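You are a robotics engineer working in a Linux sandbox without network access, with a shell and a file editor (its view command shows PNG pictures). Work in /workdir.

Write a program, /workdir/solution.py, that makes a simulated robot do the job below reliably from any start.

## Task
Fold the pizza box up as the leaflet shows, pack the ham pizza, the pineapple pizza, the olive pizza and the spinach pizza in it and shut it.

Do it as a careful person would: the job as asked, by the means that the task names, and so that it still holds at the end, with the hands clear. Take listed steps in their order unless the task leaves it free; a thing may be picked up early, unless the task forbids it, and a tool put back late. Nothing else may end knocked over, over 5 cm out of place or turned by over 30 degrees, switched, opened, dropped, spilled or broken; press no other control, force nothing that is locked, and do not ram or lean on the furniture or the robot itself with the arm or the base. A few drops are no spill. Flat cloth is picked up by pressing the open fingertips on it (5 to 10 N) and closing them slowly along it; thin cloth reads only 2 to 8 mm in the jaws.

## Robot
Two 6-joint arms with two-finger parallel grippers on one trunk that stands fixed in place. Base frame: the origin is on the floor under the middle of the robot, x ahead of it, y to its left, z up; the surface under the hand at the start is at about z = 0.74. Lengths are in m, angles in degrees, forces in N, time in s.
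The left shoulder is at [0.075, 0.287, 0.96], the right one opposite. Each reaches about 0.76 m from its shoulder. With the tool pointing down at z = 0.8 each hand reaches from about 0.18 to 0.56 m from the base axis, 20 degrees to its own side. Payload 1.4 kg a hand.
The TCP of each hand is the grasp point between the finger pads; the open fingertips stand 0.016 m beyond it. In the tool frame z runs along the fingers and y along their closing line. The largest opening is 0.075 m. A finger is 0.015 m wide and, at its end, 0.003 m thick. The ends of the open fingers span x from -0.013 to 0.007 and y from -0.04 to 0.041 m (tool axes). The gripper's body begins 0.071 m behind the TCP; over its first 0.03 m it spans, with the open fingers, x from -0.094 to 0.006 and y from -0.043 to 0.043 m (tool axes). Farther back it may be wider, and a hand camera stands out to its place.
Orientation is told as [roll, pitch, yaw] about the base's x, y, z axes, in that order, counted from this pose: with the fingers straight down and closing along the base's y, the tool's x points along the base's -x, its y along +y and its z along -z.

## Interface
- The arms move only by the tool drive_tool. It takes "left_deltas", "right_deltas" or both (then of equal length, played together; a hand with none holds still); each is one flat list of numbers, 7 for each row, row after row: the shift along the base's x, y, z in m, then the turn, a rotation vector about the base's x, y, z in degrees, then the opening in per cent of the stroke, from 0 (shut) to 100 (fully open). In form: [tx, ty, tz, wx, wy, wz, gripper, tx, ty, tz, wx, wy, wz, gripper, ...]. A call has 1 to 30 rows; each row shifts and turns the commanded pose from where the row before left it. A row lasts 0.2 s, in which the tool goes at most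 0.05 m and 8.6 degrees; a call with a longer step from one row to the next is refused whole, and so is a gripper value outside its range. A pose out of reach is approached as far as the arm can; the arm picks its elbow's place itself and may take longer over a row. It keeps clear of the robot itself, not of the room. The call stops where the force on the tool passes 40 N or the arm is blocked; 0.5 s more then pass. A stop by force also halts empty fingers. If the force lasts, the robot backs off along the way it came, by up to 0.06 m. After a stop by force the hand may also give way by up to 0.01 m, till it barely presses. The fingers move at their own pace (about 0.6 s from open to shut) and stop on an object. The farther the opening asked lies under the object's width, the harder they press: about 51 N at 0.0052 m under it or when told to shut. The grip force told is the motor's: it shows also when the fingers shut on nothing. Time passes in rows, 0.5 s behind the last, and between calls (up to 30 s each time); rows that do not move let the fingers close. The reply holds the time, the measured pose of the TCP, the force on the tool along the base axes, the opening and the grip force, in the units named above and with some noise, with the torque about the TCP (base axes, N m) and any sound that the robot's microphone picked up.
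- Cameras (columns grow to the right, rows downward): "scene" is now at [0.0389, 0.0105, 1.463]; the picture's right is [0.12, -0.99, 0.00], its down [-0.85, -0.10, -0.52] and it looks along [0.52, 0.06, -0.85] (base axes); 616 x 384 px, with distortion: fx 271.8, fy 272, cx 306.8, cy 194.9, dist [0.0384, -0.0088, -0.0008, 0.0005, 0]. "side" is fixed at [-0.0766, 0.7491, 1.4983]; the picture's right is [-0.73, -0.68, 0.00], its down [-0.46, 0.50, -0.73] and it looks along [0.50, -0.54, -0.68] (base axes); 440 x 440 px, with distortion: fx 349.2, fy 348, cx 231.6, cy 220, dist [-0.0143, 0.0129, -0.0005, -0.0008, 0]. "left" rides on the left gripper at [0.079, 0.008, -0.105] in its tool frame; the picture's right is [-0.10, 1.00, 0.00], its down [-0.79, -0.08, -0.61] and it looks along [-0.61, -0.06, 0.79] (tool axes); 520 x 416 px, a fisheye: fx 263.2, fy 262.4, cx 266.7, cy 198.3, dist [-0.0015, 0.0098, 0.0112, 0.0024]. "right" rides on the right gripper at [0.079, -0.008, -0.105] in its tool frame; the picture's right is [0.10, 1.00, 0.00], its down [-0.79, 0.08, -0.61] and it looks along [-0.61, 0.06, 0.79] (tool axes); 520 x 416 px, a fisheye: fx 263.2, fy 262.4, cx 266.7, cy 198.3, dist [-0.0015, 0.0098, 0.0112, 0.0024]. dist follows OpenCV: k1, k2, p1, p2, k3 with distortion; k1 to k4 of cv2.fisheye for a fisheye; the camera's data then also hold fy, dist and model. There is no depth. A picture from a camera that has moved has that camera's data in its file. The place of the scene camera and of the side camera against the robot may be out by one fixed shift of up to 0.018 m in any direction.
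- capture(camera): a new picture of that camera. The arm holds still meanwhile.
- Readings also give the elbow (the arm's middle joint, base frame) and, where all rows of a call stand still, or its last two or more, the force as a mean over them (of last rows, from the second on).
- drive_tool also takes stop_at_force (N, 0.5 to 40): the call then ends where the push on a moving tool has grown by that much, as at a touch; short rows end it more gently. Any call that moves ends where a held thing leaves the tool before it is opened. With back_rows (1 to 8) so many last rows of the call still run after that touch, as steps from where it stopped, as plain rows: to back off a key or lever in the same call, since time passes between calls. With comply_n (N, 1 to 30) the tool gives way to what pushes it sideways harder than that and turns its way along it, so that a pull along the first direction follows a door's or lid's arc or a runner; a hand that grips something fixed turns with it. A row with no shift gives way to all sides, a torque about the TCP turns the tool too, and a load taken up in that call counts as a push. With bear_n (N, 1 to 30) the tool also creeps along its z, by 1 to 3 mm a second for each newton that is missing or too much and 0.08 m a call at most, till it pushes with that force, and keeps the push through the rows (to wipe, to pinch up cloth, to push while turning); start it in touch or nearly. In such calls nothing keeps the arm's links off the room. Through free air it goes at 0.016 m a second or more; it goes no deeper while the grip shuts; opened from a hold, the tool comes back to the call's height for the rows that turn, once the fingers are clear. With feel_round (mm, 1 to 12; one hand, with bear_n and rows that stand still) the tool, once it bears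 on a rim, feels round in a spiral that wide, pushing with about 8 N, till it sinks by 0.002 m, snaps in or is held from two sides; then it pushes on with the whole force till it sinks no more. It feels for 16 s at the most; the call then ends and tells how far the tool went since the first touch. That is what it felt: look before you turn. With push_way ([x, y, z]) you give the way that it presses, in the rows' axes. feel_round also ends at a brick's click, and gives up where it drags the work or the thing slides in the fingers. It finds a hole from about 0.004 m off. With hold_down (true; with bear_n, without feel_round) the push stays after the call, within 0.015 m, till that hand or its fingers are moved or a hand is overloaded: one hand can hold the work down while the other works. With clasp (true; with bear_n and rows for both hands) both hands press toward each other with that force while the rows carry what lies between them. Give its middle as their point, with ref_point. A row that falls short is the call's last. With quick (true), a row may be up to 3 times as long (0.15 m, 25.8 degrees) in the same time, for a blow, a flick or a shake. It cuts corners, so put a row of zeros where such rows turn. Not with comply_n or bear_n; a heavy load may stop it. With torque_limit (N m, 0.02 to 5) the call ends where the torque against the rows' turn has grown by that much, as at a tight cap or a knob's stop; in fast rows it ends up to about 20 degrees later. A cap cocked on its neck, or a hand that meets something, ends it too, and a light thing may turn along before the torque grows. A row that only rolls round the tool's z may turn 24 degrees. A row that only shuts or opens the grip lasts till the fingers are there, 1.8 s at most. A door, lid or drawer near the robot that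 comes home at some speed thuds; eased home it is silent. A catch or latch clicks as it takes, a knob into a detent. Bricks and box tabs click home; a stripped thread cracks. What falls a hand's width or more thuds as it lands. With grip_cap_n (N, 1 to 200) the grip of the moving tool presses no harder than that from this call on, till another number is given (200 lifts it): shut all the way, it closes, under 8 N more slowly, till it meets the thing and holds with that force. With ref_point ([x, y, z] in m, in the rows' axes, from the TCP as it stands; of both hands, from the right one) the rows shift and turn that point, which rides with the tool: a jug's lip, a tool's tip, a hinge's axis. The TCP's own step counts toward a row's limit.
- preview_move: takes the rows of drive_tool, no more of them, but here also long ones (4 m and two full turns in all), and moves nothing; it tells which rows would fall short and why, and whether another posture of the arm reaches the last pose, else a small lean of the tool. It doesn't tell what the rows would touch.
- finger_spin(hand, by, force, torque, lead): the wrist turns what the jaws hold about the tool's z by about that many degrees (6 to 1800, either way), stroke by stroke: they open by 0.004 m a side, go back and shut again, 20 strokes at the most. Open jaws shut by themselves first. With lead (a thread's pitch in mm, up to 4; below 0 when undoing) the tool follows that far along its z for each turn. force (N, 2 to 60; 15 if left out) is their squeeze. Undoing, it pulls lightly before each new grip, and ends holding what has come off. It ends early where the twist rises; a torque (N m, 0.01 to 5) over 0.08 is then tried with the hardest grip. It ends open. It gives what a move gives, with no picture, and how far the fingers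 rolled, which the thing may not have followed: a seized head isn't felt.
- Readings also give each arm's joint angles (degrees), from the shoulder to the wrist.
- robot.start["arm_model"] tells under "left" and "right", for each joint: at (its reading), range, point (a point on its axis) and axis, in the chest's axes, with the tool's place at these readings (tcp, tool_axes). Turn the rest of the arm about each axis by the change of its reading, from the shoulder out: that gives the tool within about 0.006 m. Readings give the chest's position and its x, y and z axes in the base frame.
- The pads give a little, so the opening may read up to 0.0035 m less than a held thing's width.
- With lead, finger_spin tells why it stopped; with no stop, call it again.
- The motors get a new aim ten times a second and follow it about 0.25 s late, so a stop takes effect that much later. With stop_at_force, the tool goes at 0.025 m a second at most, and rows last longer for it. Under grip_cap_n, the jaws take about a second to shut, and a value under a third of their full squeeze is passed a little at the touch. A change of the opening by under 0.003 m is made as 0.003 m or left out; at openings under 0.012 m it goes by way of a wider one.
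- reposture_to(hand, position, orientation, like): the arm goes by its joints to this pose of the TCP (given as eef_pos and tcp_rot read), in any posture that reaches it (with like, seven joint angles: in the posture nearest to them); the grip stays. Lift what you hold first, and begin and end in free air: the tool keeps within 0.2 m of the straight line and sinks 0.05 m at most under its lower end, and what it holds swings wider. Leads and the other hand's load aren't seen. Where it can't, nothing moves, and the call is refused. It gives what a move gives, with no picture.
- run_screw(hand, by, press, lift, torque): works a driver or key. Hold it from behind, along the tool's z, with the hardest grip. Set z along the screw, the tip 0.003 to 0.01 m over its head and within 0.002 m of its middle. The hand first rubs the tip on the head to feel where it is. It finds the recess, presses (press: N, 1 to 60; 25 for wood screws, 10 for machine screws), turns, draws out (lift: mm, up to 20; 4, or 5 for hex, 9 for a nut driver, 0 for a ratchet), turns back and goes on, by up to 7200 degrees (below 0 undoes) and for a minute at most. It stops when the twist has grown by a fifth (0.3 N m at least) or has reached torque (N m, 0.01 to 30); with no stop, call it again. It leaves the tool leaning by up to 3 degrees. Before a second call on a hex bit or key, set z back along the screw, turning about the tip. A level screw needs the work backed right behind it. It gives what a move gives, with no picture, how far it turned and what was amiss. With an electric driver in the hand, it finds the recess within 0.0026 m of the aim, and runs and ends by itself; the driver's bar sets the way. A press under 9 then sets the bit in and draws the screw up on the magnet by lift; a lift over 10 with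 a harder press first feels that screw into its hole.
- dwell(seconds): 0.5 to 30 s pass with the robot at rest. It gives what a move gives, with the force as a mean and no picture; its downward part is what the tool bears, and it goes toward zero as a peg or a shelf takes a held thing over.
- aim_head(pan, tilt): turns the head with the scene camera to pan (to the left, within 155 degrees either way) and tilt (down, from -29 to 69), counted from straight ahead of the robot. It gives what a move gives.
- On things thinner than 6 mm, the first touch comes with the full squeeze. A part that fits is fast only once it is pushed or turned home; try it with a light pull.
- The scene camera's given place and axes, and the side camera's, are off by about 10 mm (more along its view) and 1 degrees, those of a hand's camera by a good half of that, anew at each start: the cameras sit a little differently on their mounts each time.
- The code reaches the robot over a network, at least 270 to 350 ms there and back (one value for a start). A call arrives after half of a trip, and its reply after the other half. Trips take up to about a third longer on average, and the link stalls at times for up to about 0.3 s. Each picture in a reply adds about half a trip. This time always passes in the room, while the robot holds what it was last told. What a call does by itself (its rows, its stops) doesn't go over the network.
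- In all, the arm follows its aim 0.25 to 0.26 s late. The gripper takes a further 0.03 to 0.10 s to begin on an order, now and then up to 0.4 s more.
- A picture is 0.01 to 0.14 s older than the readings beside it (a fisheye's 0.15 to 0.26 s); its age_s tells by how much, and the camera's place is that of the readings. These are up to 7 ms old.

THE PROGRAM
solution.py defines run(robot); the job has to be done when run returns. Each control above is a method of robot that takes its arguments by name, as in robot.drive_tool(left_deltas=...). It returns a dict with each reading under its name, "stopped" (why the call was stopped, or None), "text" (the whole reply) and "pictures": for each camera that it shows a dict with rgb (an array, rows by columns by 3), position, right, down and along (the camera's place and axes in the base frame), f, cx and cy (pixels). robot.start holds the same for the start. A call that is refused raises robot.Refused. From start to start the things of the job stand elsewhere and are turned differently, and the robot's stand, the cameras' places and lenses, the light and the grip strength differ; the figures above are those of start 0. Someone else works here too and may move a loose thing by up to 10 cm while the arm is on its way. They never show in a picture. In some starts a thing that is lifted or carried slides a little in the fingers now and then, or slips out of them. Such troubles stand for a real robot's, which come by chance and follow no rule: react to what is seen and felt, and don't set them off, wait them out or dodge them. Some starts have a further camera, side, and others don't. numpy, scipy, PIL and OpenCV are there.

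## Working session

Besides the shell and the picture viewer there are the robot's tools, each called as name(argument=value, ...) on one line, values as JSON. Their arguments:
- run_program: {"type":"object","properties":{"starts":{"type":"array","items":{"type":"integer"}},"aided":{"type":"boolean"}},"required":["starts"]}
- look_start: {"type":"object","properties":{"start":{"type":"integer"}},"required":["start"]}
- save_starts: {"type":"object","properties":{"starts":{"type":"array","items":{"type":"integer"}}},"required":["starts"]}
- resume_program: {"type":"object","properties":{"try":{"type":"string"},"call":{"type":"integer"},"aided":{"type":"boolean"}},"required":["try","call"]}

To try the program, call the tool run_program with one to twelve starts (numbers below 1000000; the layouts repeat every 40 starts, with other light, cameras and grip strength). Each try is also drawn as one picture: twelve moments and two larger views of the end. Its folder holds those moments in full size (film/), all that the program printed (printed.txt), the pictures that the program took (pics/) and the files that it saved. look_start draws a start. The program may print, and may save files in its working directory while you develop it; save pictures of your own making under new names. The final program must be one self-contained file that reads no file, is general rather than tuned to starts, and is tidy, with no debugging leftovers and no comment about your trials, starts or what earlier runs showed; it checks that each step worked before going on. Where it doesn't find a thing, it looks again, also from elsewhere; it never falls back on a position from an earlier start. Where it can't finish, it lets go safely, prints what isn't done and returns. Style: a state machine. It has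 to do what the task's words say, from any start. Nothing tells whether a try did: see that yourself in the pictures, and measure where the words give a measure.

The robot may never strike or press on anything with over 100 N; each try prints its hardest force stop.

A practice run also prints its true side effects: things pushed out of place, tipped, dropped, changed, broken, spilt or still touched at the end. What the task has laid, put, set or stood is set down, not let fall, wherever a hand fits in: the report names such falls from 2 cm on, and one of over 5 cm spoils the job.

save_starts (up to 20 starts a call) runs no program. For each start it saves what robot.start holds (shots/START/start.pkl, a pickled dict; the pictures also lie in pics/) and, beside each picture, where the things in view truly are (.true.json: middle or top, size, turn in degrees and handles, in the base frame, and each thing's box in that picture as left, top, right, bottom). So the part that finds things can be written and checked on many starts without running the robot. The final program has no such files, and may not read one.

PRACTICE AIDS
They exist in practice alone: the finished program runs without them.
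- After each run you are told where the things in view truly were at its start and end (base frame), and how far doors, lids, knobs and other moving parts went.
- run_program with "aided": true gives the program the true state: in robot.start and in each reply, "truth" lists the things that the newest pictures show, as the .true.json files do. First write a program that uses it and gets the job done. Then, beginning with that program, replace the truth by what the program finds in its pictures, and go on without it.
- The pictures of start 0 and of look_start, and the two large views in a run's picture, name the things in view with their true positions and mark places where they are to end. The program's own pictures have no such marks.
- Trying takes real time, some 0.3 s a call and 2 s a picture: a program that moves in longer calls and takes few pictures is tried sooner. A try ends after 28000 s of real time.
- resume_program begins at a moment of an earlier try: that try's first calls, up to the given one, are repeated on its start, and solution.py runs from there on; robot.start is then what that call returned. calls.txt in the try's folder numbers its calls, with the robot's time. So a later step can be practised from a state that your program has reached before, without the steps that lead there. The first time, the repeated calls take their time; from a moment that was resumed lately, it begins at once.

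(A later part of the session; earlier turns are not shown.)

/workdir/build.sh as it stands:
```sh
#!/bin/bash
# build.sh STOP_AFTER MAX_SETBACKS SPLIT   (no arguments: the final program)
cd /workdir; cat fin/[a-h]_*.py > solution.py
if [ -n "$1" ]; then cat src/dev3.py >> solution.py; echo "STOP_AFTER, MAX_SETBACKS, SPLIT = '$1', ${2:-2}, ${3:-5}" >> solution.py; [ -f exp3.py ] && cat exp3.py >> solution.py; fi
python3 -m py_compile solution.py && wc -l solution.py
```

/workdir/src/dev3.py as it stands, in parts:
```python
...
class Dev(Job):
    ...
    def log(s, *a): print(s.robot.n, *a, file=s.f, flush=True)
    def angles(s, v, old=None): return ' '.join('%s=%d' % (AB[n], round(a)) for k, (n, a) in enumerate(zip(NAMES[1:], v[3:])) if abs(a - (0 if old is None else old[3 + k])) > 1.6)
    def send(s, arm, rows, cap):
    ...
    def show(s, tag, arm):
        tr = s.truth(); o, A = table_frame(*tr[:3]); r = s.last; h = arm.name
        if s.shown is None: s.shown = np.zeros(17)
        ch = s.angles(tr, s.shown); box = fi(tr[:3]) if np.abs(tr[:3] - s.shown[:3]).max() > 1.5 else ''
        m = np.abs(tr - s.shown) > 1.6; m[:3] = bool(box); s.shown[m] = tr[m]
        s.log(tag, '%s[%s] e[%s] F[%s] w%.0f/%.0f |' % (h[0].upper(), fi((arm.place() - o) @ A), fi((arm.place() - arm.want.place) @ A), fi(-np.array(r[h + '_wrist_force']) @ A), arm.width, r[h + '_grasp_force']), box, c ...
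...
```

```bash
cd /workdir && cat fin/f_moves.py
```

```text
# ---------------------------------------------------------------- the moves, in the box frame

LEFT, RIGHT, FRONT, BACK = 1, -1, -1, 1
WALL, FLAT, STEEP = 48.0, 6.0, 27.0
SIDE_NAMES, END_NAMES = {LEFT: 'left', RIGHT: 'right'}, {FRONT: 'front', BACK: 'back'}
ACROSS = yaw(-90)


def press(place, turn, force):
    """Shut fingers come along their axis and hold the floor down."""
    down = Pose(vec(*place, CARD), turn, speed=40)
    return [down.free(90 * turn[:, 2]), down.free(10 * turn[:, 2], hold=0.2), down, down.but(push=-force * UP, hold=0.2)]


@dataclass
class Flap:
    """A panel that one hand folds: one finger holds the card down inside the crease, the other rolls the panel over."""
    panel: str
    hinge: np.ndarray
    out: np.ndarray
    width: float
    turn: np.ndarray
    goal: float
    deepest: float = 31.0
    roll: float = 42.0
    force: float = 23.0

    def pose(self, inset, roll, gap, load=1.0, z=CARD, share=0.0, **more):
        turn, inner = lean(self.out, roll) @ self.turn, -np.sign(self.turn[:, 1] @ self.out)
        place = self.hinge - inset * self.out + z * UP - inner * share * gap * turn[:, 1]
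        return Pose(place, turn, gap, inner * (1 - 2 * share), -load * self.force * (UP + 0.15 * self.out), **more)

    def views(self):
        """From one side alone, the panel's edge looks the same at two angles."""
        return [Pose(self.hinge + offset * self.out + 95 * UP, self.turn, OPEN) for offset in (-62, 18)]

    def inset(self, angle):
        return min(18, 64 - self.width) if angle < FLAT else min(self.deepest, 69 - self.width * cos(angle), 19 + 0.35 * angle)

    def approach(self, angle):
        inset = self.inset(angle) - 5
        above = self.pose(inset, 2, OPEN, 0, 22 + self.width * sin(angle), hold=0.2)
        return [above.free(40 * UP), above, self.pose(inset, 2, OPEN, 0, 8, speed=80)]

    def levelled(self, roll):
        return self.pose(self.inset(0), roll, min(self.inset(0) + self.width + 9, OPEN), share=0.3, hold=0.2)

    def lift(self, roll):
        """The edge of the flat panel is pinched against the grip of the pressing finger, and lifted."""
        inset = self.inset(0)
        return [self.pose(inset, roll, inset + self.width - 1, share=0.3, grip=True, cap=16, hold=0.6),
                self.pose(inset, -28, inset + self.width - 5, grip=True, cap=16), *self.leave(inset)]

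    def push(self, angle):
        """The inner finger lands, and the outer one pushes the slanting panel over."""
        inset, roll = self.inset(angle), np.interp(angle, (10, 30), (0, -8))
        return [self.pose(inset, roll, OPEN, 0, 0, speed=60), self.pose(inset, roll, OPEN, 0.9, hold=0.2),
                *self.stroke(inset, roll, angle), *self.leave(inset)]

    def stroke(self, inset, roll, angle):
        """A panel that is steep enough goes far over, and is held there for the card to yield."""
        cap = 0.52 * self.force
        moves = [self.pose(inset, roll - 2, inset + 30, 0.9, cap=cap, hold=0.6), self.pose(inset, -19, 0.45 * inset + 33, cap=cap, hold=0.2)]
        if angle < STEEP:
            return [*moves, self.pose(inset, -40, 0.4 * inset + 30, cap=cap, hold=0.4)]
        return [*moves, self.pose(inset, -34, 0.4 * inset + 21, cap=16, hold=0.4), self.pose(inset, -42, 20, 0.9, grip=True, cap=20, hold=0.6),
                self.pose(inset, -self.roll, 20, 0.8, grip=True, cap=20, hold=11), self.pose(inset, -38, 48, 0.6)]

    def leave(self, inset):
        return [self.pose(inset, -20, 70, 0.2), self.pose(inset, -3, OPEN, 0, 12), self.pose(inset, 0, OPEN, 0, 90)]

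    def needs(self):
        return {'left': [*self.views(), self.levelled(3), self.lift(3)[1], *self.stroke(self.inset(60), 0, 60)[-4::2]]}


class Hook(Flap):
    """The front wall, with the inner wall standing on it, may not go past the upright."""

    def stroke(self, inset, roll, angle):
        return [self.pose(inset, roll - 2, inset + 40, 0.9, cap=12, hold=0.6), self.pose(inset, -22, inset + 40, cap=12, hold=0.2),
                self.pose(inset, -45, 0.7 * inset + 47, cap=12, hold=3), self.pose(inset, -35, 68, 0.6)]


def side_walls(side):
    return [Flap(f'{SIDE_NAMES[side]} side', vec(u, 94 * side, 0), vec(0, side, 0), WALL, pitch(slant), 85, roll=51)
            for u, slant in ((-10, 0), (-10, -12), (15, 8), (-30, -20))]


def wings(side):
    return [Flap(f'{SIDE_NAMES[side]} wing', vec(u, 90.5 * side, 0), vec(0, side, 0), 39.5, pitch(slant), 86)
            for u, slant in ((228, 0), (225, -12), (222, -22))]


def inner_walls():
    return [Flap('inner wall', vec(-144.5, 18, 0), vec(-1, 0, 0), 46.5, ACROSS @ pitch(slant), 83, deepest=28, roll=48) for slant in (0, -12)]


def hooks():
    return [Hook('front wall', vec(-89, 12, 0), vec(-1, 0, 0), 57, ACROSS @ pitch(-20), 30)]


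def lid_flaps():
    return [Flap('flap', vec(305, 0, 0), vec(1, 0, 0), 40.5, ACROSS @ pitch(slant), 70, force=17) for slant in (-15, -25, 0)]


@dataclass
class Ear:
    """An ear is swept in by the shut fingers, then pinched toward its side wall, while the other hand holds the floor."""
    side: int
    end: int

    def __post_init__(self):
        self.hand, self.helper = HANDS[::self.side]
        self.panel = f'{self.hand} {END_NAMES[self.end]} ear'
        self.goal = 82 if self.end == FRONT else 88

    def ways(self, angle):
        """Along the ear, and the way that it turns."""
        return vec(self.end * cos(angle), -self.side * sin(angle), 0), vec(-self.end * sin(angle), -self.side * cos(angle), 0)

    def holder(self):
        return press((0, -35 * self.side), lean((0, -self.side), 25), 13)

    def views(self):
        return [Pose(vec(95 * self.end + u, v * self.side, 105), lean((0, self.side), 12), OPEN) for u, v in ((45, 30), (0, 80))]

    def swept(self, angle, load=1.0, **more):
        tilt, slant, twist = (25, -5, 0) if self.end == BACK else (10, -22, 97) if self.side == LEFT else (25, -5, 160)
        along, ahead = self.ways(angle)
        place = vec(86 * self.end, 94 * self.side, np.interp(angle, (35, 80), (10, 16))) + 38 * along - 6 * ahead
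        push = load * np.interp(angle, (-10, 20, 150), (0, 1, 3.5)) * ahead
        return Pose(place, lean((0, self.side), tilt) @ pitch(slant) @ yaw(twist), push=push, speed=80, **more)

    def sweep(self):
        moves = [*map(self.swept, (-35, 0, 25, 50, 65, 80)), self.swept(95, hold=1.6), self.swept(75, 0.5), self.swept(55, 0), self.swept(30, 0)]
        return [moves[0].free(70 * UP), *moves, moves[-1].free(60 * UP)]

    def pinched(self, angle, load=1.0, **more):
        """The inner finger's nearest corner lies on the ear, and the outer finger backs the side wall."""
        tilt, slant = {(LEFT, BACK): (3, -10), (LEFT, FRONT): (3, 0), (RIGHT, BACK): (12, -25), (RIGHT, FRONT): (12, -10)}[self.side, self.end]
        turn, z = lean((0, self.side), tilt) @ pitch(slant), np.interp(angle, (50, 100), (30, 34))
        corners = []
        for x, flare in ((5, 0), (-5, -0.84)):
            for face in (0, -self.side):
                corner, edge = turn @ DOWN @ vec(x, 3 * face, 0), turn @ DOWN @ vec(flare, 0.305 * face, -1)
                corners += [corner, corner + edge * (WALL - z - corner[2]) / edge[2]]
        along, ahead = self.ways(angle)
        depths = np.array(corners) @ ahead
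        contact = np.average(corners, 0, np.exp(depths / 1.5))
        place = vec(86 * self.end, np.interp(angle, (90, 140), (95, 98.5)) * self.side, z) + (41 - contact @ along) * along - (CARD / 2 + depths.max()) * ahead
        gap = (95.5 + np.interp(angle, (115, 140), (13, 5)) - self.side * place[1]) / cos(tilt)
        push = vec(-self.end * load * np.interp(angle, (60, 100, 150), (0, 2.5, 1.5)), 0, 0)
        return Pose(place, turn, gap, -self.side, push, speed=60, **more)

    def pinch(self, extra=0):
        deepest = self.pinched((143 if self.end == FRONT else 157) + extra, hold=10)
        clear = deepest.free(vec(0, self.side * (deepest.gap + 4 - OPEN), 0), gap=OPEN, speed=60, hold=0.2)
        return [self.pinched(28).free(45 * UP), *map(self.pinched, (28, 60, 85, 110, 130)), deepest, clear, clear.free(55 * UP)]

    def needs(self):
        return {self.hand: [*self.views(), *map(self.swept, (-35, 50, 95)), *self.pinch()[1::5]], self.helper: self.holder()[::3]}


class FrontWall:
    """The creased front wall is raised against the ears, and the inner wall is rolled over them."""
    ASIDE, RIDGE = 48, -85.5

    @staticmethod
    def turn(tilt, slant=-15):
        return lean((-1, 0), tilt) @ ACROSS @ pitch(slant)

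    def holder(self):
        return press((-5, -28), lean((0, -1), 27), 16)

    def raised(self, angle, rest):
        """The near finger bears the wall: at first its top corner, then its face."""
        tilt, overlap = np.interp(angle, (25, 60), (40, 45)), np.interp(angle, (25, 84), (22, 27))
        corner = vec(-88 - 56 * cos(angle) - 1.5 * sin(angle), self.ASIDE, 1.5 + 55 * sin(angle))
        along = vec(sin(tilt), 0, -cos(tilt)) if tilt < 90 - angle else vec(cos(angle), 0, -sin(angle))
        push = np.interp(angle, (rest, 84), (0, 6)) * vec(sin(angle), 0, 0.3 * cos(angle))
        return Pose(corner + overlap * along, self.turn(tilt), OPEN, -1, push, speed=60, hold=0.2)

    def entry(self, rest):
        beside = self.raised(rest, rest).moved(vec(-16, 0, 0))
        return [beside.free(50 * beside.turn[:, 2]), beside]

    def roll(self):
        """The near finger keeps the front wall up, and the far one presses the inner wall over and down."""
        steps = [(29, 45, 75, 6, 0), (29, 45, 50, 5, 1), (29, 40, 43, 4, 3), (28, 33, 37, 3, 5), (27, 24, 30, 3, 6), (25, 16, 25, 3, 7), (22, 8, 20, 2, 8), (18, 0, 16, 1, 9)]
        return [Pose(vec(-92, self.ASIDE, z), self.turn(tilt), gap, -1, vec(ahead, 0, -down), speed=60, cap=30, hold=0.4) for z, tilt, gap, ahead, down in steps]

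    def straddle(self, gap, force, slant=-15, **more):
        """The fingertips stand on either side of the double wall."""
        return Pose(vec(self.RIDGE, self.ASIDE, CARD), self.turn(0, slant), gap, push=-force * UP, speed=50, **more)

    def lock(self, force):
        """The palm's edge presses the ridge down while the jaws bring the tabs over their slots."""
        palm = Pose(vec(self.RIDGE, -65, 54), self.turn(0, 23), 12, push=-20 * UP, spot=PALM_EDGE, speed=50)
        return [self.straddle(14, 10), self.straddle(14, 10, 15), palm,
                palm.but(push=-force * UP, hold=0.6), palm.but(push=-force * UP, grip=True, cap=5, hold=1.4)]

    def needs(self):
        return {'left': [*self.entry(30), self.roll()[0], self.straddle(20, 20), self.lock(32)[-1]], 'right': self.holder()[::3]}


def on_lid(wall, lid, along, off, v=0.0):
    """A point along the lid and off its inner face, and the way that the lid turns."""
    ahead = vec(-sin(wall + lid), 0, cos(wall + lid))
    return vec(89 + WALL * cos(wall) + along * cos(wall + lid), v, CARD / 2 + WALL * sin(wall) + along * sin(wall + lid)) + off * ahead, ahead


class BackWall:
    """The back wall is raised with the lid, which is held by its left wing."""

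    def holder(self):
        return press((-40, -45), lean((-1, 0), 8) @ yaw(90) @ pitch(-27), 13)

    def view(self):
        return Pose(vec(200, 40, 200), pitch(-20), OPEN)

    def held(self, angle, load=0.0, off=18, **more):
        place, ahead = on_lid(min(angle, 90), max(angle - 90, 0), 108, off, 90.5)
        return Pose(place, pitch(np.interp(angle, (0, 100), (-12, -72))), CARD, push=load * ahead, speed=100, grip=True, cap=12, **more)

    def bend(self):
        return [self.held(0, off=85).free(0, gap=40), self.held(0).free(0, gap=40, hold=0.2), self.held(0, hold=0.8),
                *(self.held(angle, 1.2) for angle in (15, 30, 45, 60, 75, 90)), self.held(100, 1.2, hold=10),
                self.held(85), self.held(70), self.held(55, hold=0.2), self.held(55).free(0, gap=30), self.held(55, off=80).free(0, gap=30)]

    def needs(self):
        return {'left': [self.held(angle) for angle in (0, 30, 60, 100)], 'right': self.holder()[::3]}


@dataclass
class Lid:
    """The far finger hooks the lid's end and draws it over; then the near finger tucks the flap in."""
    slant: float
    wall: float
    lid: float

    def hooked(self, wall, load=1.0):
        corner, ahead = on_lid(wall, self.lid, 168, -2)
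        return Pose(corner - 18 * UP, FrontWall.turn(0, self.slant), OPEN, 1, load * ahead, speed=100)

    def pressed(self, angle, tilt=0, gap=OPEN, force=1.5, hold=0.0):
        place, ahead = on_lid(90, angle - 90, np.interp(angle, (90, 130), (148, 120)), -3)
        return Pose(place, FrontWall.turn(tilt, self.slant), gap, 1, force * ahead, speed=80, hold=hold)

    def view(self):
        return self.hooked(self.wall).free(vec(0, 0, 75))

    def draw(self):
        hook = self.hooked(self.wall)
        moves = [hook.free(vec(20, 0, 45)), hook.free(vec(20, 0, 0)), hook, *(self.hooked(wall) for wall in (60, 75) if wall > self.wall + 5)]
        return moves + [self.pressed(angle) for angle in (100, 115) if angle > max(self.wall, 75) + self.lid + 10] + [self.pressed(130, hold=0.2)]

    def tuck(self):
        return [self.pressed(140, 5), self.pressed(150, 10, hold=0.2), self.pressed(158, 19, 64), self.pressed(160, 19, 56, hold=0.4),
                self.pressed(168, 23, 54, hold=0.4), self.pressed(172, 18, 54, hold=0.4), self.pressed(173, 14, 62), self.pressed(175, 5, hold=0.4),
                self.pressed(180, force=4, hold=0.4), self.pressed(180, force=8, hold=8)]

    def needs(self):
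        return {'left': self.draw()[1:] + self.tuck()[3:6]}


@dataclass
class Slot:
    """A pizza's place in the box, and how the hand is turned to set it down there."""
    u: float
    v: float
    twist: float
    slant: float

    def pose(self):
        return holding_pizza(vec(self.u, self.v, CARD), self.twist, self.slant)

    def view(self):
        return self.pose().free(100 * UP, gap=OPEN)

    def needs(self):
        return {'right': [self.pose().but(gap=62), self.view()]}


def holding_pizza(foot, twist, slant):
    return Pose(foot + 6 * UP, yaw(twist) @ pitch(slant), 2 * PIZZA_RADIUS - 8, spot=PADS, grip=True, cap=PIZZA_GRIP)


def wall_grips():
    """Ways to take the box by its left side wall."""
    return [Pose(vec(u, 94, 28), pitch(slant), CARD, grip=True, cap=20, speed=90) for u, slant in ((35, -5), (35, -20), (0, -20), (-35, -22), (45, 10))]
```

```bash
cd /workdir && cat fin/h_job.py
```

```text
# ---------------------------------------------------------------- the job

SLOT_PLACES = [(36, 36), (-32, 36), (36, -36), (-32, -36)]
ATTEMPTS = 6


class State(Enum):
    SURVEY = 'finding the blank, the pizzas and the leaflet'
    SIDES = 'raising the side walls'
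    SECOND_HAND = 'sighting the right hand in'
    EARS = 'folding the ears in'
    INNER_WALL = 'creasing the inner wall'
    FRONT_WALL = 'raising the front wall'
    LOCK = 'locking the inner wall over the ears'
    LID_EDGES = 'folding up the wings and the flap of the lid'
    BACK_WALL = 'raising the back wall'
    PACK = 'packing the pizzas'
    SHUT = 'shutting the lid'
    DONE = 'done'


def slots(u, v):
    return [Slot(u, v, twist, slant) for slant in (-24, -10) for twist in (35, 55)]


class Job(Worker):
    """The state machine: each state does its step, checks it and names the next state."""

    def __init__(self, robot):
        super().__init__(robot)
        self.state, self.setbacks = State.SURVEY, Counter()
        self.board, self.packed = None, []

    def run(self):
        while self.state is not State.DONE:
            if self.setbacks[self.state] >= ATTEMPTS:
                states = list(State)
                print('Not done:', '; '.join(state.value for state in states[states.index(self.state):-1]) + '.')
                return
            self.step()
        print('The box is folded, packed and shut.')

    def step(self):
        try:
            if self.setbacks[self.state] and self.state is not State.SURVEY:
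                self.find_things()
            self.state = getattr(self, self.state.name.lower())()
        except (Setback, self.robot.Refused) as setback:
            print(f'Setback in {self.state.value}: {setback}')
            self.setbacks[self.state] += 1
            self.free_hands()

    def free_hands(self):
        """Let go, rise and park; a hand that is stopped on the way tries again from where it is."""
        for arm, _ in product(self.arms.values(), range(3)):
            arm.relax()
            try:
                if arm.want.place[2] < TABLE + 150:
                    gap = min(arm.width + 20, OPEN) if arm.width > 1.5 else 0
                    self.do(arm, [arm.want.but(gap=gap, hold=0.4), arm.want.free(90 * unit(arm.want.turn[:, 2] + UP), gap=gap)], IN_ROOM)
                self.park(arm)
            except (Setback, self.robot.Refused):
                continue

    def find_things(self):
        """Find the box, the board and the leaflet with the head, turned another way if need be."""
        for pan, tilt in ((18, 58), (5, 52), (30, 64)):
            self.robot.aim_head(pan=pan, tilt=tilt)
            self.robot.dwell(seconds=0.5)
            picture = self.picture()
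            placing, score = find_box(picture, self.belief)
            if score > 0.25:
                self.belief.reset(BOX, placing, (12, 12, 3))
                self.belief.loosen(MOUNT['scene'], (1, 1, 1, 0.2, 0.2, 0.2))
                self.study([picture])
                if self.place_things(picture):
                    return picture
        raise Setback('the box, the board and the leaflet are not all in sight')

    def place_things(self, picture):
        self.belief.place(picture)
        (board, board_score), (leaflet, leaflet_score) = find_board(picture), find_leaflet(picture)
        if board_score > 0.45:
            self.board = table_frame(*board)
            self.things['board'] = block(self.board, (-BOARD / 2, -BOARD / 2, -99), (BOARD / 2, BOARD / 2, BOARD_TOP))
            self.things['pizzas'] = block(self.board, (-74, -74, -99), (74, 74, BOARD_TOP + PIZZA_TOP))
        if leaflet_score > 0.7:
            origin, axes = table_frame(*leaflet)
            normals, offsets = self.things['leaflet'] = block((origin, axes), (0, 0, -99), LEAFLET)
            normals[3] = axes @ unit(vec(-1, 0, LEAFLET_SLOPE))
            offsets[3] = normals[3] @ origin
        return len(self.things) == 3

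    def survey(self):
        self.belief.reset(np.arange(len(DOUBT)), 0, DOUBT)
        self.things = {}
        for arm in self.arms.values():
            self.park(arm)
        picture = self.find_things()
        self.calibrate(self.left)
        self.place_things(picture)
        return State.SIDES

    def angles(self, *likely):
        """The angles at which a panel is sought: any, once something has gone wrong."""
        return ANY_ANGLE if self.setbacks[self.state] else likely

    def fold(self, flaps, later=()):
        """Stroke a panel over until it stays at its angle."""
        flap, goal = self.arrange(flaps, later), flaps[0].goal
        self.look(self.left, flap.views(), flap.panel, self.angles(self.belief[flap.panel]))
        for _ in range(8):
            angle = self.belief[flap.panel]
            if angle >= goal:
                return
            if self.room(flap.needs())[0] < 0:
                flap = self.arrange(flaps, later)
            self.perform(self.left, flap.approach(angle))
            self.do(self.left, flap.lift(self.level(flap)) if angle < FLAT else flap.push(angle))
            self.look(self.left, flap.views(), flap.panel, np.arange(2, min(2.5 * angle + 40, 100), 8))
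            goal -= 2 * (angle > flap.goal - 12)
        raise Setback(f'the {flap.panel} does not stay up')

    def level(self, flap):
        """Land astride a flat panel and find the roll at which both fingertips bear."""
        arm, roll = self.left, 2.4
        self.do(arm, [flap.levelled(roll).free(-3 * UP, speed=60)])
        for step in (0.7, 0.7, 0.7, 0.5, 0.4, 0.3):
            self.do(arm, [flap.levelled(roll)])
            share = 0.5 - arm.moment @ self.belief.frame()[1] @ np.cross(UP, flap.out) / (flap.force * arm.width)
            if 0.3 < share < 0.9:
                break
            roll += step * np.sign(0.5 - share)
        return roll

    def sides(self):
        back_ears = [[Ear(side, BACK)] for side in (LEFT, RIGHT)]
        self.fold(side_walls(LEFT))
        self.fold(side_walls(RIGHT), back_ears)
        return State.SECOND_HAND

    def second_hand(self):
        self.arrange([Ear(RIGHT, BACK)], [[Ear(LEFT, BACK)]])
        self.park(self.left)
        self.calibrate(self.right)
        return State.EARS

    def ears(self):
        ears = [Ear(RIGHT, BACK), Ear(LEFT, BACK), Ear(RIGHT, FRONT), Ear(LEFT, FRONT)]
        steps = [[ear] for ear in ears] + [inner_walls(), hooks()]
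        for k, ear in enumerate(ears):
            if self.belief[ear.panel] < ear.goal - 4:
                self.arrange([ear], steps[k + 1:k + 3])
                self.fold_ear(ear)
        return State.INNER_WALL

    def fold_ear(self, ear):
        arm, helper = self.arms[ear.hand], self.arms[ear.helper]
        self.park(helper)
        self.look(arm, ear.views(), ear.panel, self.angles(-12, -3))
        self.perform(helper, ear.holder())
        for pinches in range(4):
            if self.belief[ear.panel] < 38:
                self.perform(arm, ear.sweep())
                self.look(arm, ear.views(), ear.panel, range(0, 80, 8))
            if self.belief[ear.panel] >= ear.goal - 2 * pinches:
                self.let_go(helper)
                return
            if self.belief[ear.panel] >= 38:
                self.perform(arm, ear.pinch(4 * pinches))
                self.look(arm, ear.views(), ear.panel, range(44, 110, 8))
        raise Setback(f'the {ear.panel} does not stay in')

    def inner_wall(self):
        self.park(self.right)
        self.fold(inner_walls(), [hooks(), [FrontWall()]])
        return State.FRONT_WALL

    def front_wall(self):
        self.fold(hooks(), [[FrontWall()]])
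        return State.LOCK

    def lock(self):
        front, arm, helper = self.arrange([FrontWall()]), self.left, self.right
        self.look(arm, hooks()[0].views(), 'front wall', self.angles(self.belief['front wall']))
        if self.belief['front wall'] > 80:
            return State.LID_EDGES
        self.perform(helper, front.holder())
        anchor = helper.place()

        def follow():
            """The held floor goes where the holding fingers go."""
            origin, axes = self.belief.frame()
            return origin + (helper.place() - anchor) * (1, 1, 0), axes

        rest = self.belief['front wall']
        self.perform(arm, front.entry(rest))
        for pose in [front.raised(angle, rest) for angle in np.linspace(rest, 84, 6)] + front.roll():
            self.do(arm, [pose], follow())
            arm.correct(vec(1, 1, 1, 3, 3, 3))
        for panel, angle in (('front wall', 50), ('wall top', 25), ('inner wall', 87)):
            self.belief.expect(panel, angle, 10)
        if arm.width > 26:
            raise Setback('the inner wall has not rolled over')
        arm.trim[:] = 0
        for gap, force in ((18, 17), (22, 22), (26, 26)):
            self.do(arm, [front.straddle(gap, force, hold=0.8)], follow())
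            if arm.place()[2] < TABLE + 9:
                break
        frame, self.clicks = follow(), 0
        self.let_go(helper)
        self.park(helper)
        self.do(arm, front.lock(31), frame)
        self.do(arm, [arm.want.free(0, gap=12), arm.want.free(0, gap=OPEN, hold=0.4), arm.want.free(95 * UP, gap=OPEN)], IN_ROOM)
        if self.clicks:
            for panel, angle in (('wall top', 88), ('inner wall', 91)):
                self.belief.expect(panel, angle, 1)
        self.look(arm, hooks()[0].views(), 'front wall', range(42, 92, 8), moved=10)
        if self.belief['front wall'] < 80:
            raise Setback('the tabs do not hold in their slots')
        return State.LID_EDGES

    def lid_edges(self):
        steps = [wings(LEFT), wings(RIGHT), lid_flaps()]
        for k, flaps in enumerate(steps):
            self.fold(flaps, steps[k + 1:])
        return State.BACK_WALL

    def back_wall(self):
        back = self.arrange([BackWall()], [slots(*SLOT_PLACES[0]), slots(*SLOT_PLACES[-1])])
        self.look(self.left, [back.view()], 'back wall', self.angles(0))
        if self.belief['back wall'] < 15:
            self.perform(self.right, back.holder())
            self.perform(self.left, back.bend())
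            self.let_go(self.right)
            self.park(self.right)
            self.belief.expect('lid', 1, 3)
            self.look(self.left, [back.view()], 'back wall', range(0, 60, 8), moved=8)
        if self.belief['back wall'] < 15:
            raise Setback('the back wall has not risen')
        return State.PACK

    def footing(self, place):
        """The point of the board, the box's floor or the table that lies under a place."""
        for (origin, axes), half, height in ((self.board, BOARD / 2, BOARD_TOP), (self.belief.frame(), 92, CARD)):
            if np.abs((place[:2] - origin[:2]) @ axes[:2, :2]).max() < half:
                return vec(*place[:2], TABLE + height)
        return vec(*place[:2], TABLE)

    def spot_pizzas(self, picture, middle, reach):
        """The feet of the pizzas that a picture shows near a place."""
        found = find_pizzas(picture, middle[:2] - reach, middle[:2] + reach, self.footing(middle)[2] - TABLE)
        return [self.footing(place) for place, score in found if score > 0.55]

    def in_box(self, foot):
        origin, axes = self.belief.frame()
        return ((foot - origin) @ axes)[:2]

    def unpacked(self, feet):
        return [foot for foot in feet if all(np.linalg.norm(self.in_box(foot) - place) > 28 for place in self.packed)]

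    def find_pizza(self):
        """The nearest pizza that is still to be packed: on the board, or wherever one has come to lie."""
        board, box = self.board[0], self.belief.frame()[0]
        for middle in (board, (board + box) / 2, box, *(board + shift for shift in ((-90, 0, 0), (90, 0, 0), (0, -110, 0))), box - (110, 60, 0)):
            view = Pose(middle + (-5, -5, 165), yaw(35) @ pitch(-10), OPEN)
            found = self.unpacked(self.spot_pizzas(self.picture(self.right, view, IN_ROOM), middle, 170))
            if found:
                return min(found, key=lambda foot: np.linalg.norm(foot - box)), found
        raise Setback('no pizza is in sight')

    def take_pizza(self, slant):
        """Pick a pizza up, looking once more from just above it; gives the grip."""
        arm, (foot, others) = self.right, self.find_pizza()
        for _ in range(4):
            solids = [self.things['leaflet'], *self.box_solids(NAMES[1:]), *(disc(each) for each in others if np.linalg.norm(each - foot) > 35)]
            grip = max((holding_pizza(foot, twist, slant) for twist in (35, 10, 60, -15, 85, -40)),
                       key=lambda grip: min(arm.room_for([grip.but(gap=OPEN), grip.free(70 * UP)], [part[None] for part in IN_ROOM], solids)[0], 12))
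            self.perform(arm, [grip.free(70 * UP, gap=OPEN), grip.free(30 * UP, gap=OPEN)], IN_ROOM)
            others = self.unpacked(self.spot_pizzas(self.picture(arm), foot, 130))
            if not others:
                raise Setback('the pizza is gone')
            old, foot = foot, min(others, key=lambda each: np.linalg.norm(each - foot))
            if np.linalg.norm(foot - old) < 18:
                grip = grip.moved(foot - old)
                self.do(arm, [grip.free(24 * UP, gap=OPEN), grip.free(0, gap=OPEN, speed=60, hold=0.2), grip.but(hold=1.6), grip.moved(70 * UP, speed=100)], IN_ROOM)
                if self.holds_pizza():
                    return grip
                break
        raise Setback('the pizza is not in the jaws')

    def holds_pizza(self):
        return self.right.want.cap == PIZZA_GRIP and 28 < self.right.width < 58

    def set_down(self, grip, frame):
        self.do(self.right, [grip.moved(45 * UP, hold=0.4)], frame)
        self.right.correct()
        self.do(self.right, [grip.moved(-2 * UP, speed=60, hold=0.4), grip.free(0, gap=62, hold=0.6), grip.free(100 * UP, gap=62)], frame)

    def deliver(self, slot):
        """Bring a pizza over its slot, make sure of the box and set it down; after a mishap it goes back where it lay."""
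        arm, above = self.right, slot.pose().moved(80 * UP, speed=120, hold=0.2)
        grip = self.take_pizza(slot.slant)
        try:
            self.travel(arm, above)
            if not self.study([self.picture(arm)]):
                self.travel(arm, grip.moved(120 * UP, speed=120), IN_ROOM)
                self.find_things()
            self.travel(arm, above)
            if not self.holds_pizza():
                raise Setback('the pizza has slipped out')
        except Setback:
            if self.holds_pizza():
                self.travel(arm, grip.moved(80 * UP, speed=120), IN_ROOM)
                self.set_down(grip, IN_ROOM)
            raise
        self.set_down(slot.pose(), None)

    def pack(self):
        while len(self.packed) < 4:
            free = [place for place in SLOT_PLACES if all(np.linalg.norm(place - each) > 35 for each in self.packed)]
            slot = self.arrange(slots(*free[0]), [slots(*free[-1])])
            self.park(self.left)
            self.deliver(slot)
            picture = self.look(self.right, [slot.view()])[0]
            places = [self.in_box(foot) for foot in self.spot_pizzas(picture, self.belief.frame()[0], 100)]
            places = [place for place in places if np.linalg.norm(place - free[0]) < 20]
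            if not places:
                raise Setback('the pizza does not lie in its place')
            self.packed.append(places[0])
        return State.SHUT

    def lid_is_shut(self):
        """Measure the lid from before the box, whether it has stayed down or sprung back."""
        pictures = [self.picture(self.left, Pose(vec(-115, v, z), pitch(-5), OPEN)) for v, z in ((-20, 190), (70, 140))]
        for wall in (88, 42):
            self.belief.expect('back wall', wall, 5)
            if self.study(pictures, 'lid', range(-6, 95, 8), moved=10):
                return self.belief['back wall'] + self.belief['lid'] > 174
        raise Setback('the lid is not where it should be')

    def shut(self):
        arm = self.left
        self.park(self.right)
        if not (self.setbacks[self.state] and self.lid_is_shut()):
            lid = self.arrange([Lid(slant, self.belief['back wall'], self.belief['lid']) for slant in (-12, -25)])
            self.look(arm, [lid.view()], 'back wall', [self.belief['back wall']])
            lid = Lid(lid.slant, self.belief['back wall'], self.belief['lid'])
            self.perform(arm, lid.draw())
            self.belief.expect('back wall', 90, 2)
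            self.study([self.picture(arm)], 'lid', (32, 40, 48), moved=15)
            self.do(arm, lid.tuck())
            self.do(arm, [arm.want.free(0), arm.want.free(90 * UP)], IN_ROOM)
            if not self.lid_is_shut():
                raise Setback('the lid does not stay shut')
        self.park(arm)
        return State.DONE


def run(robot):
    Job(robot).run()
```

```bash
cd /workdir && sed -i 's/def angles(s, v/def angtxt(s, v/; s/s\.angles(/s.angtxt(/g' src/dev3.py && grep -n "angtxt" src/dev3.py | cut -c1-120 && ./build.sh SHUT 2 1.5 && python3 - <<'E'
import importlib.util,sys
spec=importlib.util.spec_from_file_location('sol','/workdir/solution.py'); m=importlib.util.module_from_spec(spec); sys.modules['sol']=m; spec.loader.exec_module(m)
dev=set(m.Dev.__dict__); base=set(dir(m.Job))
print(sorted(dev&base-set(dir(object))))
print([n for n in 'joints T shown f cks looks clock start last extra told'.split() if hasattr(m.Job,n)])
E
cat tools/fake.py | head -80; cat fin/c_vision.py
```

```text
43:    def angtxt(s, v, old=None): return ' '.join('%s=%d' % (AB[n], round(a)) for k, (n, a) in enumerate(zip(NAMES[1:],
52:        ch = s.angtxt(tr, s.shown); box = fi(tr[:3]) if np.abs(tr[:3] - s.shown[:3]).max() > 1.5 else ''
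95:            line = '%s %ds [%s] %s' % (old.name, s.clock, fi(tr[:3]), s.angtxt(tr, getattr(s, 'told', None))); s.told
101:        s.log('SETBACK'); print('  at call', s.robot.n, s.angtxt(s.truth())); super().free_hands()
1759 solution.py
['__firstlineno__', '__module__', '__static_attributes__', 'arrange', 'calibrate', 'carry', 'do', 'drive', 'free_hands', 'level', 'picture', 'send', 'step', 'study', 'travel']
[]
"""Kinematic smoke test: perfect tracking, looks stubbed."""
from plan import *
class Fake:
    class Refused(Exception): pass
    def __init__(s,st):
        s.start=st; s.ch={h:Chain(st['arm_model'][h],np.array(st['chest position'])) for h in HANDS}; s.r={k:v for k,v in st.items()}; s.r['stopped']=None; s.r['left_moment']=[0,0,0]; s.r['text']='heard: click'; s.t=0; s.n=0
        s.cmd={h:[1000*np.array(st[h+'_eef_pos']),Rotation.from_euler('xyz',st[h+'_tcp_rot'],degrees=True).as_matrix()@DOWN] for h in HANDS}; s.q={h:np.array(st[h+'_joint angles'])[JOINTS] for h in HANDS}; s.worst=0
    def drive_tool(s,grip_cap_n=200,**k):
        for h in HANDS:
            if h+'_deltas' not in k: continue
            rows=np.reshape(k[h+'_deltas'],(-1,7)); assert 0<len(rows)<=30; s.t+=0.2*len(rows)+0.9; s.n+=1
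            for r in rows:
                assert np.linalg.norm(r[:3])<=0.05 and np.linalg.norm(r[3:6])<=8.6 and 0<=r[6]<=100
                s.cmd[h]=[s.cmd[h][0]+1000*r[:3],rotation(r[3:6])@s.cmd[h][1]]; s.q[h],m=s.ch[h].inverse(*s.cmd[h],s.q[h],limits=s.ch[h].limits); s.worst=max(s.worst,m)
            a=s.job.arms[h]; q=s.q[h] if not a.want.push.any() else a.wanted; p,R,_=s.ch[h].forward(q); q7=np.zeros(7); q7[JOINTS]=q
            s.r.update({h+'_eef_pos':p/1000,h+'_tcp_rot':Rotation.from_matrix(R@DOWN).as_euler('xyz',degrees=True),h+'_joint angles':q7,h+'_width':a.want.gap/1000})
        return s.r
    def aim_head(s,**k): return s.r
    def dwell(s,**k): return s.r
    def capture(s,camera): s.t+=0.6; return s.r
class J(Job):
    def study(s,picture,panel=None,angles=(),moved=4):
        if panel and len(angles)>2: s.belief.expect(panel,min(max(angles)-(25 if max(angles)<85 else 8),90),1)
        if panel=='lid' and len(angles)>5: s.belief.expect('lid',90,1)
        if panel=='front wall' and s.state.name=='LOCK' and len(angles)==1: s.belief.expect(panel,33,1)
        if panel=='front wall' and s.state.name=='FRONT_WALL' and len(angles)>2: s.belief.expect(panel,min(s.belief[panel],33),1)
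        return Fit(0,0,0,np.full(15,5.),np.full(15,5.))
    def spot_pizzas(s,picture,middle,reach):
        o,A=s.belief.frame()
        if reach==100: return [(o+A@vec(*p,3)) for p in SLOT_PLACES[:len(s.packed)+1]]
        return [(s.board[0]+s.board[1]@vec(*p,10)) for p in [(45,45),(-45,45),(45,-45),(-45,-45)][len(s.packed):]]
    def picture(s,arm=None,view=None,frame=None):
        if view: s.travel(arm,view,frame)
        return Picture('scene',s.robot.start['pictures']['scene'])
    def level(s,flap): return 2.4
    def step(s):
        old=s.state; Job.step(s); print(old.name,'%ds'%s.robot.t,s.robot.n,'miss %.1f'%s.robot.worst,s.belief.state[:3].round()); s.robot.worst=0
for s in map(int,sys.argv[1:]):
    import vis; l=LAY[s]; vis.find_box=lambda p,b:(l['box'],1); vis.find_board=lambda p:(l['board'],1); vis.find_leaflet=lambda p:(l['leaflet'] if l['sure'] else vec(560,380,0),1)
    Belief.sight_fingertips=lambda *a:True
    r=Fake(pickle.load(open(f'shots/{s}/start.pkl','rb'))); j=r.job=J(r); j.run()


# ---------------------------------------------------------------- pictures

PLATFORM = (165.0, 880.0)
FINGERTIPS = np.array([(6, -39.5, 16), (6, 39.5, 16)], float)
FINGER_SHADE = np.array([(-0.06, -0.03), (0.04, -0.05), (0.6, 0.6), (0.79, 0.75), (0.79, 2), (-0.6, 2), (-0.6, 0.92), (-0.06, 0.92)])


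class Picture:
    """One picture with its lens, its light and its hue, which tells card from wood."""

    def __init__(self, name, data, arm=None):
        self.name, self.rgb = name, np.asarray(data['rgb'])
        self.fisheye, self.lens = data['model'] == 'fisheye', np.array(data['dist'], float)
        self.matrix = np.array([(data['f'], 0, data['cx']), (0, data['fy'], data['cy']), (0, 0, 1)], float)
        self.eye = 1000 * np.array(data['position'])
        self.axes = Rotation.from_matrix(np.array([data['right'], data['down'], data['along']]).T).as_matrix()
        self.arm, self.joints = arm, arm and arm.read_joints
        tcp, tool = arm.chain.forward(self.joints)[:2] if arm else (np.zeros(3), np.eye(3))
        self.mount = (self.eye - tcp) @ tool, tool.T @ self.axes
        self.colour = np.log(cv2.GaussianBlur(self.rgb.astype(np.float32), (0, 0), 0.7) + 4)
        self.light, self.hue = self.colour.mean(2), self.colour @ np.float32([1, -1.35, 0.35])
        self.warmth = self.colour[..., 0] - self.colour[..., 2]
        self.clear = np.ones(self.light.shape, np.float32)

    def project(self, points):
        x, y, z = np.moveaxis((points - self.eye) @ self.axes, -1, 0)
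        k = self.lens
        if self.fisheye:
            off = np.hypot(x, y) + 1e-9
            angle = np.minimum(np.arctan2(off, z), 1.6)
            scale = angle * np.polyval([*k[3::-1], 1], angle ** 2) / off
            flat = np.stack([x * scale, y * scale], -1)
        else:
            a, b = x / np.maximum(z, 1), y / np.maximum(z, 1)
            square = np.minimum(a * a + b * b, 3)
            scale = np.polyval([k[4], k[1], k[0], 1], square) + 2 * k[2] * b + 2 * k[3] * a
            flat = np.stack([a * scale + k[3] * square, b * scale + k[2] * square], -1)
        return flat * self.matrix.diagonal()[:2] + self.matrix[:2, 2]

    def rates(self, points):
        """How far points move in the picture for each mm along x, y and z."""
        return np.swapaxes(self.project(points[:, None] + np.eye(3)) - self.project(points)[:, None], 1, 2)

    @staticmethod
    def sample(layer, pixels):
        flat = pixels.reshape(len(pixels), -1, 2).astype(np.float32)
        return cv2.remap(layer, flat, None, cv2.INTER_LINEAR).reshape(pixels.shape[:-1] + layer.shape[2:])

    def shade_fingers(self, tips):
        along = tips[1] - tips[0]
        down = vec(-along[1], along[0])
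        self.clear[:] = 1
        for tip, outward in zip(tips, (-along, along)):
            cv2.fillPoly(self.clear, [np.int32(tip + FINGER_SHADE @ [outward, down])], 0)

    def fingertip(self, guess):
        """The top of the dark finger near a pixel, or None."""
        corner = np.int32(guess) - 32
        patch = np.exp(self.light[corner[1]:corner[1] + 64, corner[0]:corner[0] + 64])
        patch = cv2.resize(patch, None, fx=4, fy=4, interpolation=cv2.INTER_CUBIC)
        dark, bright = np.percentile(patch, [3, 70])
        disc = cv2.getStructuringElement(cv2.MORPH_ELLIPSE, (13, 13))
        labels = cv2.connectedComponents(cv2.morphologyEx(np.uint8(patch < (dark + bright) / 2), cv2.MORPH_OPEN, disc))[1]
        rows, columns = np.nonzero(labels == np.bincount(labels[-1], minlength=2)[1:].argmax() + 1)
        if dark > 0.7 * bright or len(rows) == 0 or rows[0] == 0:
            return None
        return corner + vec(columns[rows < rows[0] + 12].mean() + 0.5, rows[0]) / 4 - 0.5

    def lines(self, pixels, normals, weights, scale, on_wood, faint, reach):
        """Offsets and strengths of the four best lines that run beside each mark."""
        steps = np.arange(-reach - 5, reach + 5.1, 0.5)
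        grid = pixels[:, :, None] + steps[:, None] * normals[:, None, None]
        weights = weights[:, :, None] / weights.sum(1)[:, None, None]
        light, hue, clear = ((self.sample(layer, grid) * weights).sum(1) for layer in (self.light, self.hue, self.clear))

        def slope(profile, width, order):
            return gaussian_filter1d(profile, 2 * width, order=order) * (2 * width) ** order

        sharp = np.maximum(np.abs(slope(light, 1, 1)) / 0.03, slope(light, 1.2, 2) / 0.018)
        soft = np.where(scale[:, None] > 0.8, slope(light, 2.2, 2), slope(light, 1.3, 2)) / 0.007
        wood = np.maximum(slope(hue, 1.5, 1), 0) / 0.008 + 0.4 * np.minimum(sharp, 2)
        response = np.select([faint[:, None], on_wood[:, None]], [soft, wood], sharp)
        usable = cv2.erode(np.uint8(clear > 0.99), np.ones((1, 11), np.uint8))[:, 10:-10] > 0
        before, here, after = response[:, 9:-11], response[:, 10:-10], response[:, 11:-9]
        peaks = np.where(usable & (here > before) & (here >= after), np.maximum(here, 0), 0)
        places = steps[10:-10] + 0.25 * (before - after) / np.minimum(before - 2 * here + after, -1e-6)
        best = np.argsort(-peaks)[:, :4]
        strength = peaks ** 2 / (1 + peaks ** 2)
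        return np.take_along_axis(places, best, 1), np.take_along_axis(strength, best, 1), strength.sum(1) / (2 * reach)


def match(rows, offsets, strengths, noise, weights, mean, spread):
    """Beam search for the choice of lines that agrees best with one state; gives its score, mean and spread."""
    scores, means, spreads = np.zeros(1), mean[None], spread[None]
    for i in np.argsort(-strengths[:, 0] * weights):
        gain = spreads @ rows[i]
        variance = gain @ rows[i] + noise[i] ** 2
        misses = offsets[i] - (means @ rows[i])[:, None]
        odds = strengths[i] * np.exp(-0.5 * misses ** 2 / variance[:, None]) / np.sqrt(2 * np.pi * variance[:, None])
        gains = np.log(np.c_[odds + 1e-9, np.full(len(odds), 0.4)])
        settled = variance < 3 * noise[i] ** 2
        gains[settled[:, None] & (gains < gains.max(1, keepdims=True))] = -np.inf
        totals = (scores[:, None] + weights[i] * gains).ravel()
        keep = np.argsort(-totals)[:60]
        keep = keep[totals[keep] > totals[keep[0]] - 12]
        old, line = np.divmod(keep, gains.shape[1])
        share = (line < odds.shape[1]) / variance[old]
        scores = totals[keep]
        means = means[old] + gain[old] * (share * misses[old, np.minimum(line, odds.shape[1] - 1)])[:, None]
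        spreads = spreads[old] - share[:, None, None] * gain[old, :, None] * gain[old, None, :]
    return scores[0], means[0], spreads[0]


# ---------------------------------------------------------------- what is known

BOX, FOLDS, SHAKE = np.arange(3), np.arange(3, 17), np.arange(17, 23)
MOUNT = {'scene': np.arange(23, 29), 'left': np.arange(29, 35), 'right': np.arange(35, 41)}
OFFSET = {'left': np.arange(41, 47), 'right': np.arange(47, 53)}
ANY_ANGLE = range(-18, 105, 8)
DOUBT = vec(30, 30, 5, *[1] * 14, 1.5, 1.5, 1.5, 0.4, 0.4, 0.4, 15, 15, 18, 1.2, 1.2, 1.2,
            *[5, 5, 7, 0.7, 0.7, 0.7] * 2, *[1, 1.5, 2, 2.5, 2, 2] * 2)


def fold_of(panel):
    return FOLDS[NAMES.index(panel) - 1]


@dataclass
class Fit:
    score: float
    state: np.ndarray
    spread: np.ndarray
    found: np.ndarray
    sought: np.ndarray

    def tally(self, panel):
        """The marks found and sought on a panel and on those that hang on it."""
        carried = BLANK.carries[:, NAMES.index(panel)]
        return self.found[carried].sum(), self.sought[carried].sum()

    def share(self, panel='floor'):
        found, sought = self.tally(panel)
        return found / max(sought, 2.0)

    def merit(self, panel):
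        found, sought = self.tally(panel)
        return self.score - 3 * (sought - found) + 30 * self.share(panel)


class Belief:
    """Kalman filter over the box's place and folds, the cameras' mounts and the offsets of the joints."""

    def __init__(self):
        self.state, self.spread = np.zeros(len(DOUBT)), np.diag(DOUBT ** 2)

    def __getitem__(self, panel):
        return self.state[fold_of(panel)]

    def frame(self, state=None):
        return table_frame(*(self.state if state is None else state)[BOX])

    def reset(self, entries, values, doubt):
        self.state[entries] = values
        self.spread[entries], self.spread[:, entries] = 0, 0
        self.spread[entries, entries] = np.square(doubt)

    def expect(self, panel, angle, doubt):
        self.reset([fold_of(panel)], angle, doubt)

    def loosen(self, entries, doubt):
        self.spread[entries, entries] += np.square(doubt)

    def place(self, picture, state=None):
        """Put the camera where the state has it; gives, for each entry, the turn and shift of the view."""
        state = self.state if state is None else state
        turns, shifts = np.zeros((len(state), 3)), np.zeros((len(state), 3))
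        mount, tcp, tool = MOUNT[picture.name], np.zeros(3), np.eye(3)
        if picture.arm:
            offset = OFFSET[picture.name]
            tcp, tool, rates = picture.arm.chain.forward(picture.joints + state[offset])
            tcp, tool = tcp + state[SHAKE[:3]], rotation(state[SHAKE[3:]]) @ tool
            turns[offset], turns[SHAKE[3:]] = rates[3:].T * DEGREE, np.eye(3) * DEGREE
            shifts[offset], shifts[SHAKE[:3]] = rates[:3].T, np.eye(3)
            shifts -= np.cross(turns, tcp)
        picture.eye = tcp + tool @ (picture.mount[0] + state[mount[:3]])
        picture.axes = tool @ rotation(state[mount[3:]]) @ picture.mount[1]
        turns[mount[3:]] = tool.T * DEGREE
        shifts[mount] = np.r_[tool.T, -np.cross(turns[mount[3:]], picture.eye)]
        picture.tips = tcp + FINGERTIPS @ tool.T
        return -turns, -shifts

    def correct(self, rows, misses, noise):
        gain = np.linalg.solve(rows @ self.spread @ rows.T + noise ** 2 * np.eye(len(rows)), rows @ self.spread).T
        self.state = self.state + gain @ misses
        self.spread = self.spread - gain @ rows @ self.spread

    def sight_fingertips(self, pictures):
        """Learn how a hand's camera sits from where its pictures show the open fingertips."""
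        picture, mount = pictures[0], MOUNT[pictures[0].name]
        self.place(picture)
        guesses = picture.project(picture.tips)
        seen = [[tip for tip in (each.fingertip(guess) for each in pictures) if tip is not None] for guess in guesses]
        if not all(seen):
            return False
        turns, shifts = self.place(picture)
        rows = np.zeros((2, 2, len(self.state)))
        for row, tip, rates in zip(rows, picture.tips, picture.rates(picture.tips)):
            row[:, mount] = rates @ (shifts[mount] + np.cross(turns[mount], tip)).T
        self.correct(rows.reshape(4, -1), np.ravel([np.median(tips, 0) for tips in seen] - guesses), 0.7)
        return True

    def measure(self, picture, state, reach):
        """The marks that a state puts in view: how they move with the state, and the lines beside them."""
        turns, shifts = self.place(picture, state)
        origin, axes = self.frame(state)
        panel_turns, panel_shifts, pivots, hinges = BLANK.pose(origin, axes, state[FOLDS])
        turns[BOX[2]], turns[FOLDS] = UP * DEGREE, hinges * DEGREE
        shifts[BOX], shifts[FOLDS] = [(1, 0, 0), (0, 1, 0), np.cross(origin, UP) * DEGREE], np.cross(pivots, hinges) * DEGREE
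        points, across, seen, on_wood, faint = BLANK.marks(panel_turns, panel_shifts, picture.eye)
        if picture.arm:
            picture.shade_fingers(picture.project(picture.tips))
        pixels = picture.project(points)
        rise = (PLATFORM[1] - points[..., 2]) / (picture.eye[2] - points[..., 2])
        seen &= (picture.sample(picture.clear, pixels) > 0.99) & (points[..., 0] + np.clip(rise, 0, 1) * (picture.eye[0] - points[..., 0]) > PLATFORM[0])
        along = pixels[:, -1] - pixels[:, 0]
        length = np.linalg.norm(along, axis=1) * seen.mean(1)
        use = (seen.sum(1) >= 4) & (length > 4)
        if use.sum() < 6:
            return None
        points, pixels, seen, length, along, panel = points[use], pixels[use], seen[use], length[use], unit(along[use]), BLANK.panel[use]
        middles = (points * seen[..., None]).sum(1) / seen.sum(1)[:, None]
        normals = along[:, ::-1] * (1, -1)
        pulls = np.einsum('mi,mij->mj', normals, picture.rates(middles))
        outward = np.where((pulls * across[use]).sum(1) < 0, -1, 1)[:, None]
        normals, pulls = normals * outward, pulls * outward
        rows = pulls @ shifts.T + np.cross(middles, pulls) @ turns.T
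        rows[:, FOLDS] *= BLANK.carries[panel, 1:]
        scale = np.linalg.norm(pulls, axis=1)
        offsets, strengths, clutter = picture.lines(pixels, normals, seen, scale, on_wood[use], faint[use], reach)
        apart = picture.project(middles) - picture.project(middles)[:, None]
        twins = (np.abs((apart * normals[:, None]).sum(2)) < 3) & (np.abs((apart * along[:, None]).sum(2)) < 0.6 * length[:, None]) & (np.abs(along @ along.T) > 0.9)
        weights = np.minimum(length / 14, 1) / np.maximum(twins.sum(1), 1)
        return panel, rows, offsets, strengths, np.hypot(0.5, 0.8 * scale), weights, clutter

    def fit(self, picture):
        """Take up the state that explains a picture best; gives the score and the marks found and sought."""
        state, reach = self.state, 8
        marks = self.measure(picture, state, reach)
        if marks:
            reach = int(np.clip(2.2 * np.sqrt(np.percentile(((marks[1] @ self.spread) * marks[1]).sum(1), 90)), 8, 36))
        for reach in ([reach] if reach < 12 else [reach, 8]) + [8]:
            marks = self.measure(picture, state, reach)
            if not marks:
                return 0.0, np.zeros(len(NAMES)), np.zeros(len(NAMES))
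            panel, rows, offsets, strengths, noise, weights, clutter = marks
            odds = strengths / (clutter[:, None] + 0.02)
            score, change, spread = match(rows, offsets, odds, noise, weights, self.state - state, self.spread)
            state = state + change
        self.state, self.spread = state, (spread + spread.T) / 2
        self.reset(SHAKE, 0, DOUBT[SHAKE])
        hits = (strengths * (np.abs(offsets - (rows @ change)[:, None]) < 2 * noise[:, None])).max(1)
        return score, *(np.bincount(panel, each, len(NAMES)) for each in (weights * np.minimum(hits / 0.5, 1), weights))

    def explain(self, pictures, guesses):
        """What would follow from pictures if some panels stood near certain angles."""
        trial = deepcopy(self)
        for panel, angle in guesses.items():
            trial.loosen(FOLDS[BLANK.carries[1:, NAMES.index(panel)]], 5)
            trial.expect(panel, angle, 5)
        score, found, sought = map(sum, zip(*map(trial.fit, pictures)))
        return Fit(score, trial.state, trial.spread, found, sought)

    def interpret(self, pictures, panel, angles):
        """The best fit among some angles for a panel; another panel that is not seen in its place is sought too."""
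        def best(panel, angles, known):
            return max((self.explain(pictures, {**known, panel: angle}) for angle in angles), key=lambda fit: fit.merit(panel))

        fit = best(panel, angles, {}) if panel else self.explain(pictures, {})
        excess = {name: np.dot(fit.tally(name), (-2, 1)) for name in NAMES[1:]}
        stray = max(excess, key=excess.get)
        if stray != panel and excess[stray] > 2.5 and fit.share() > 0.5:
            other = best(stray, ANY_ANGLE, {panel: fit.state[fold_of(panel)]} if panel else {})
            if other.share(stray) > 0.8 and other.share() > fit.share():
                return other
        return fit
```

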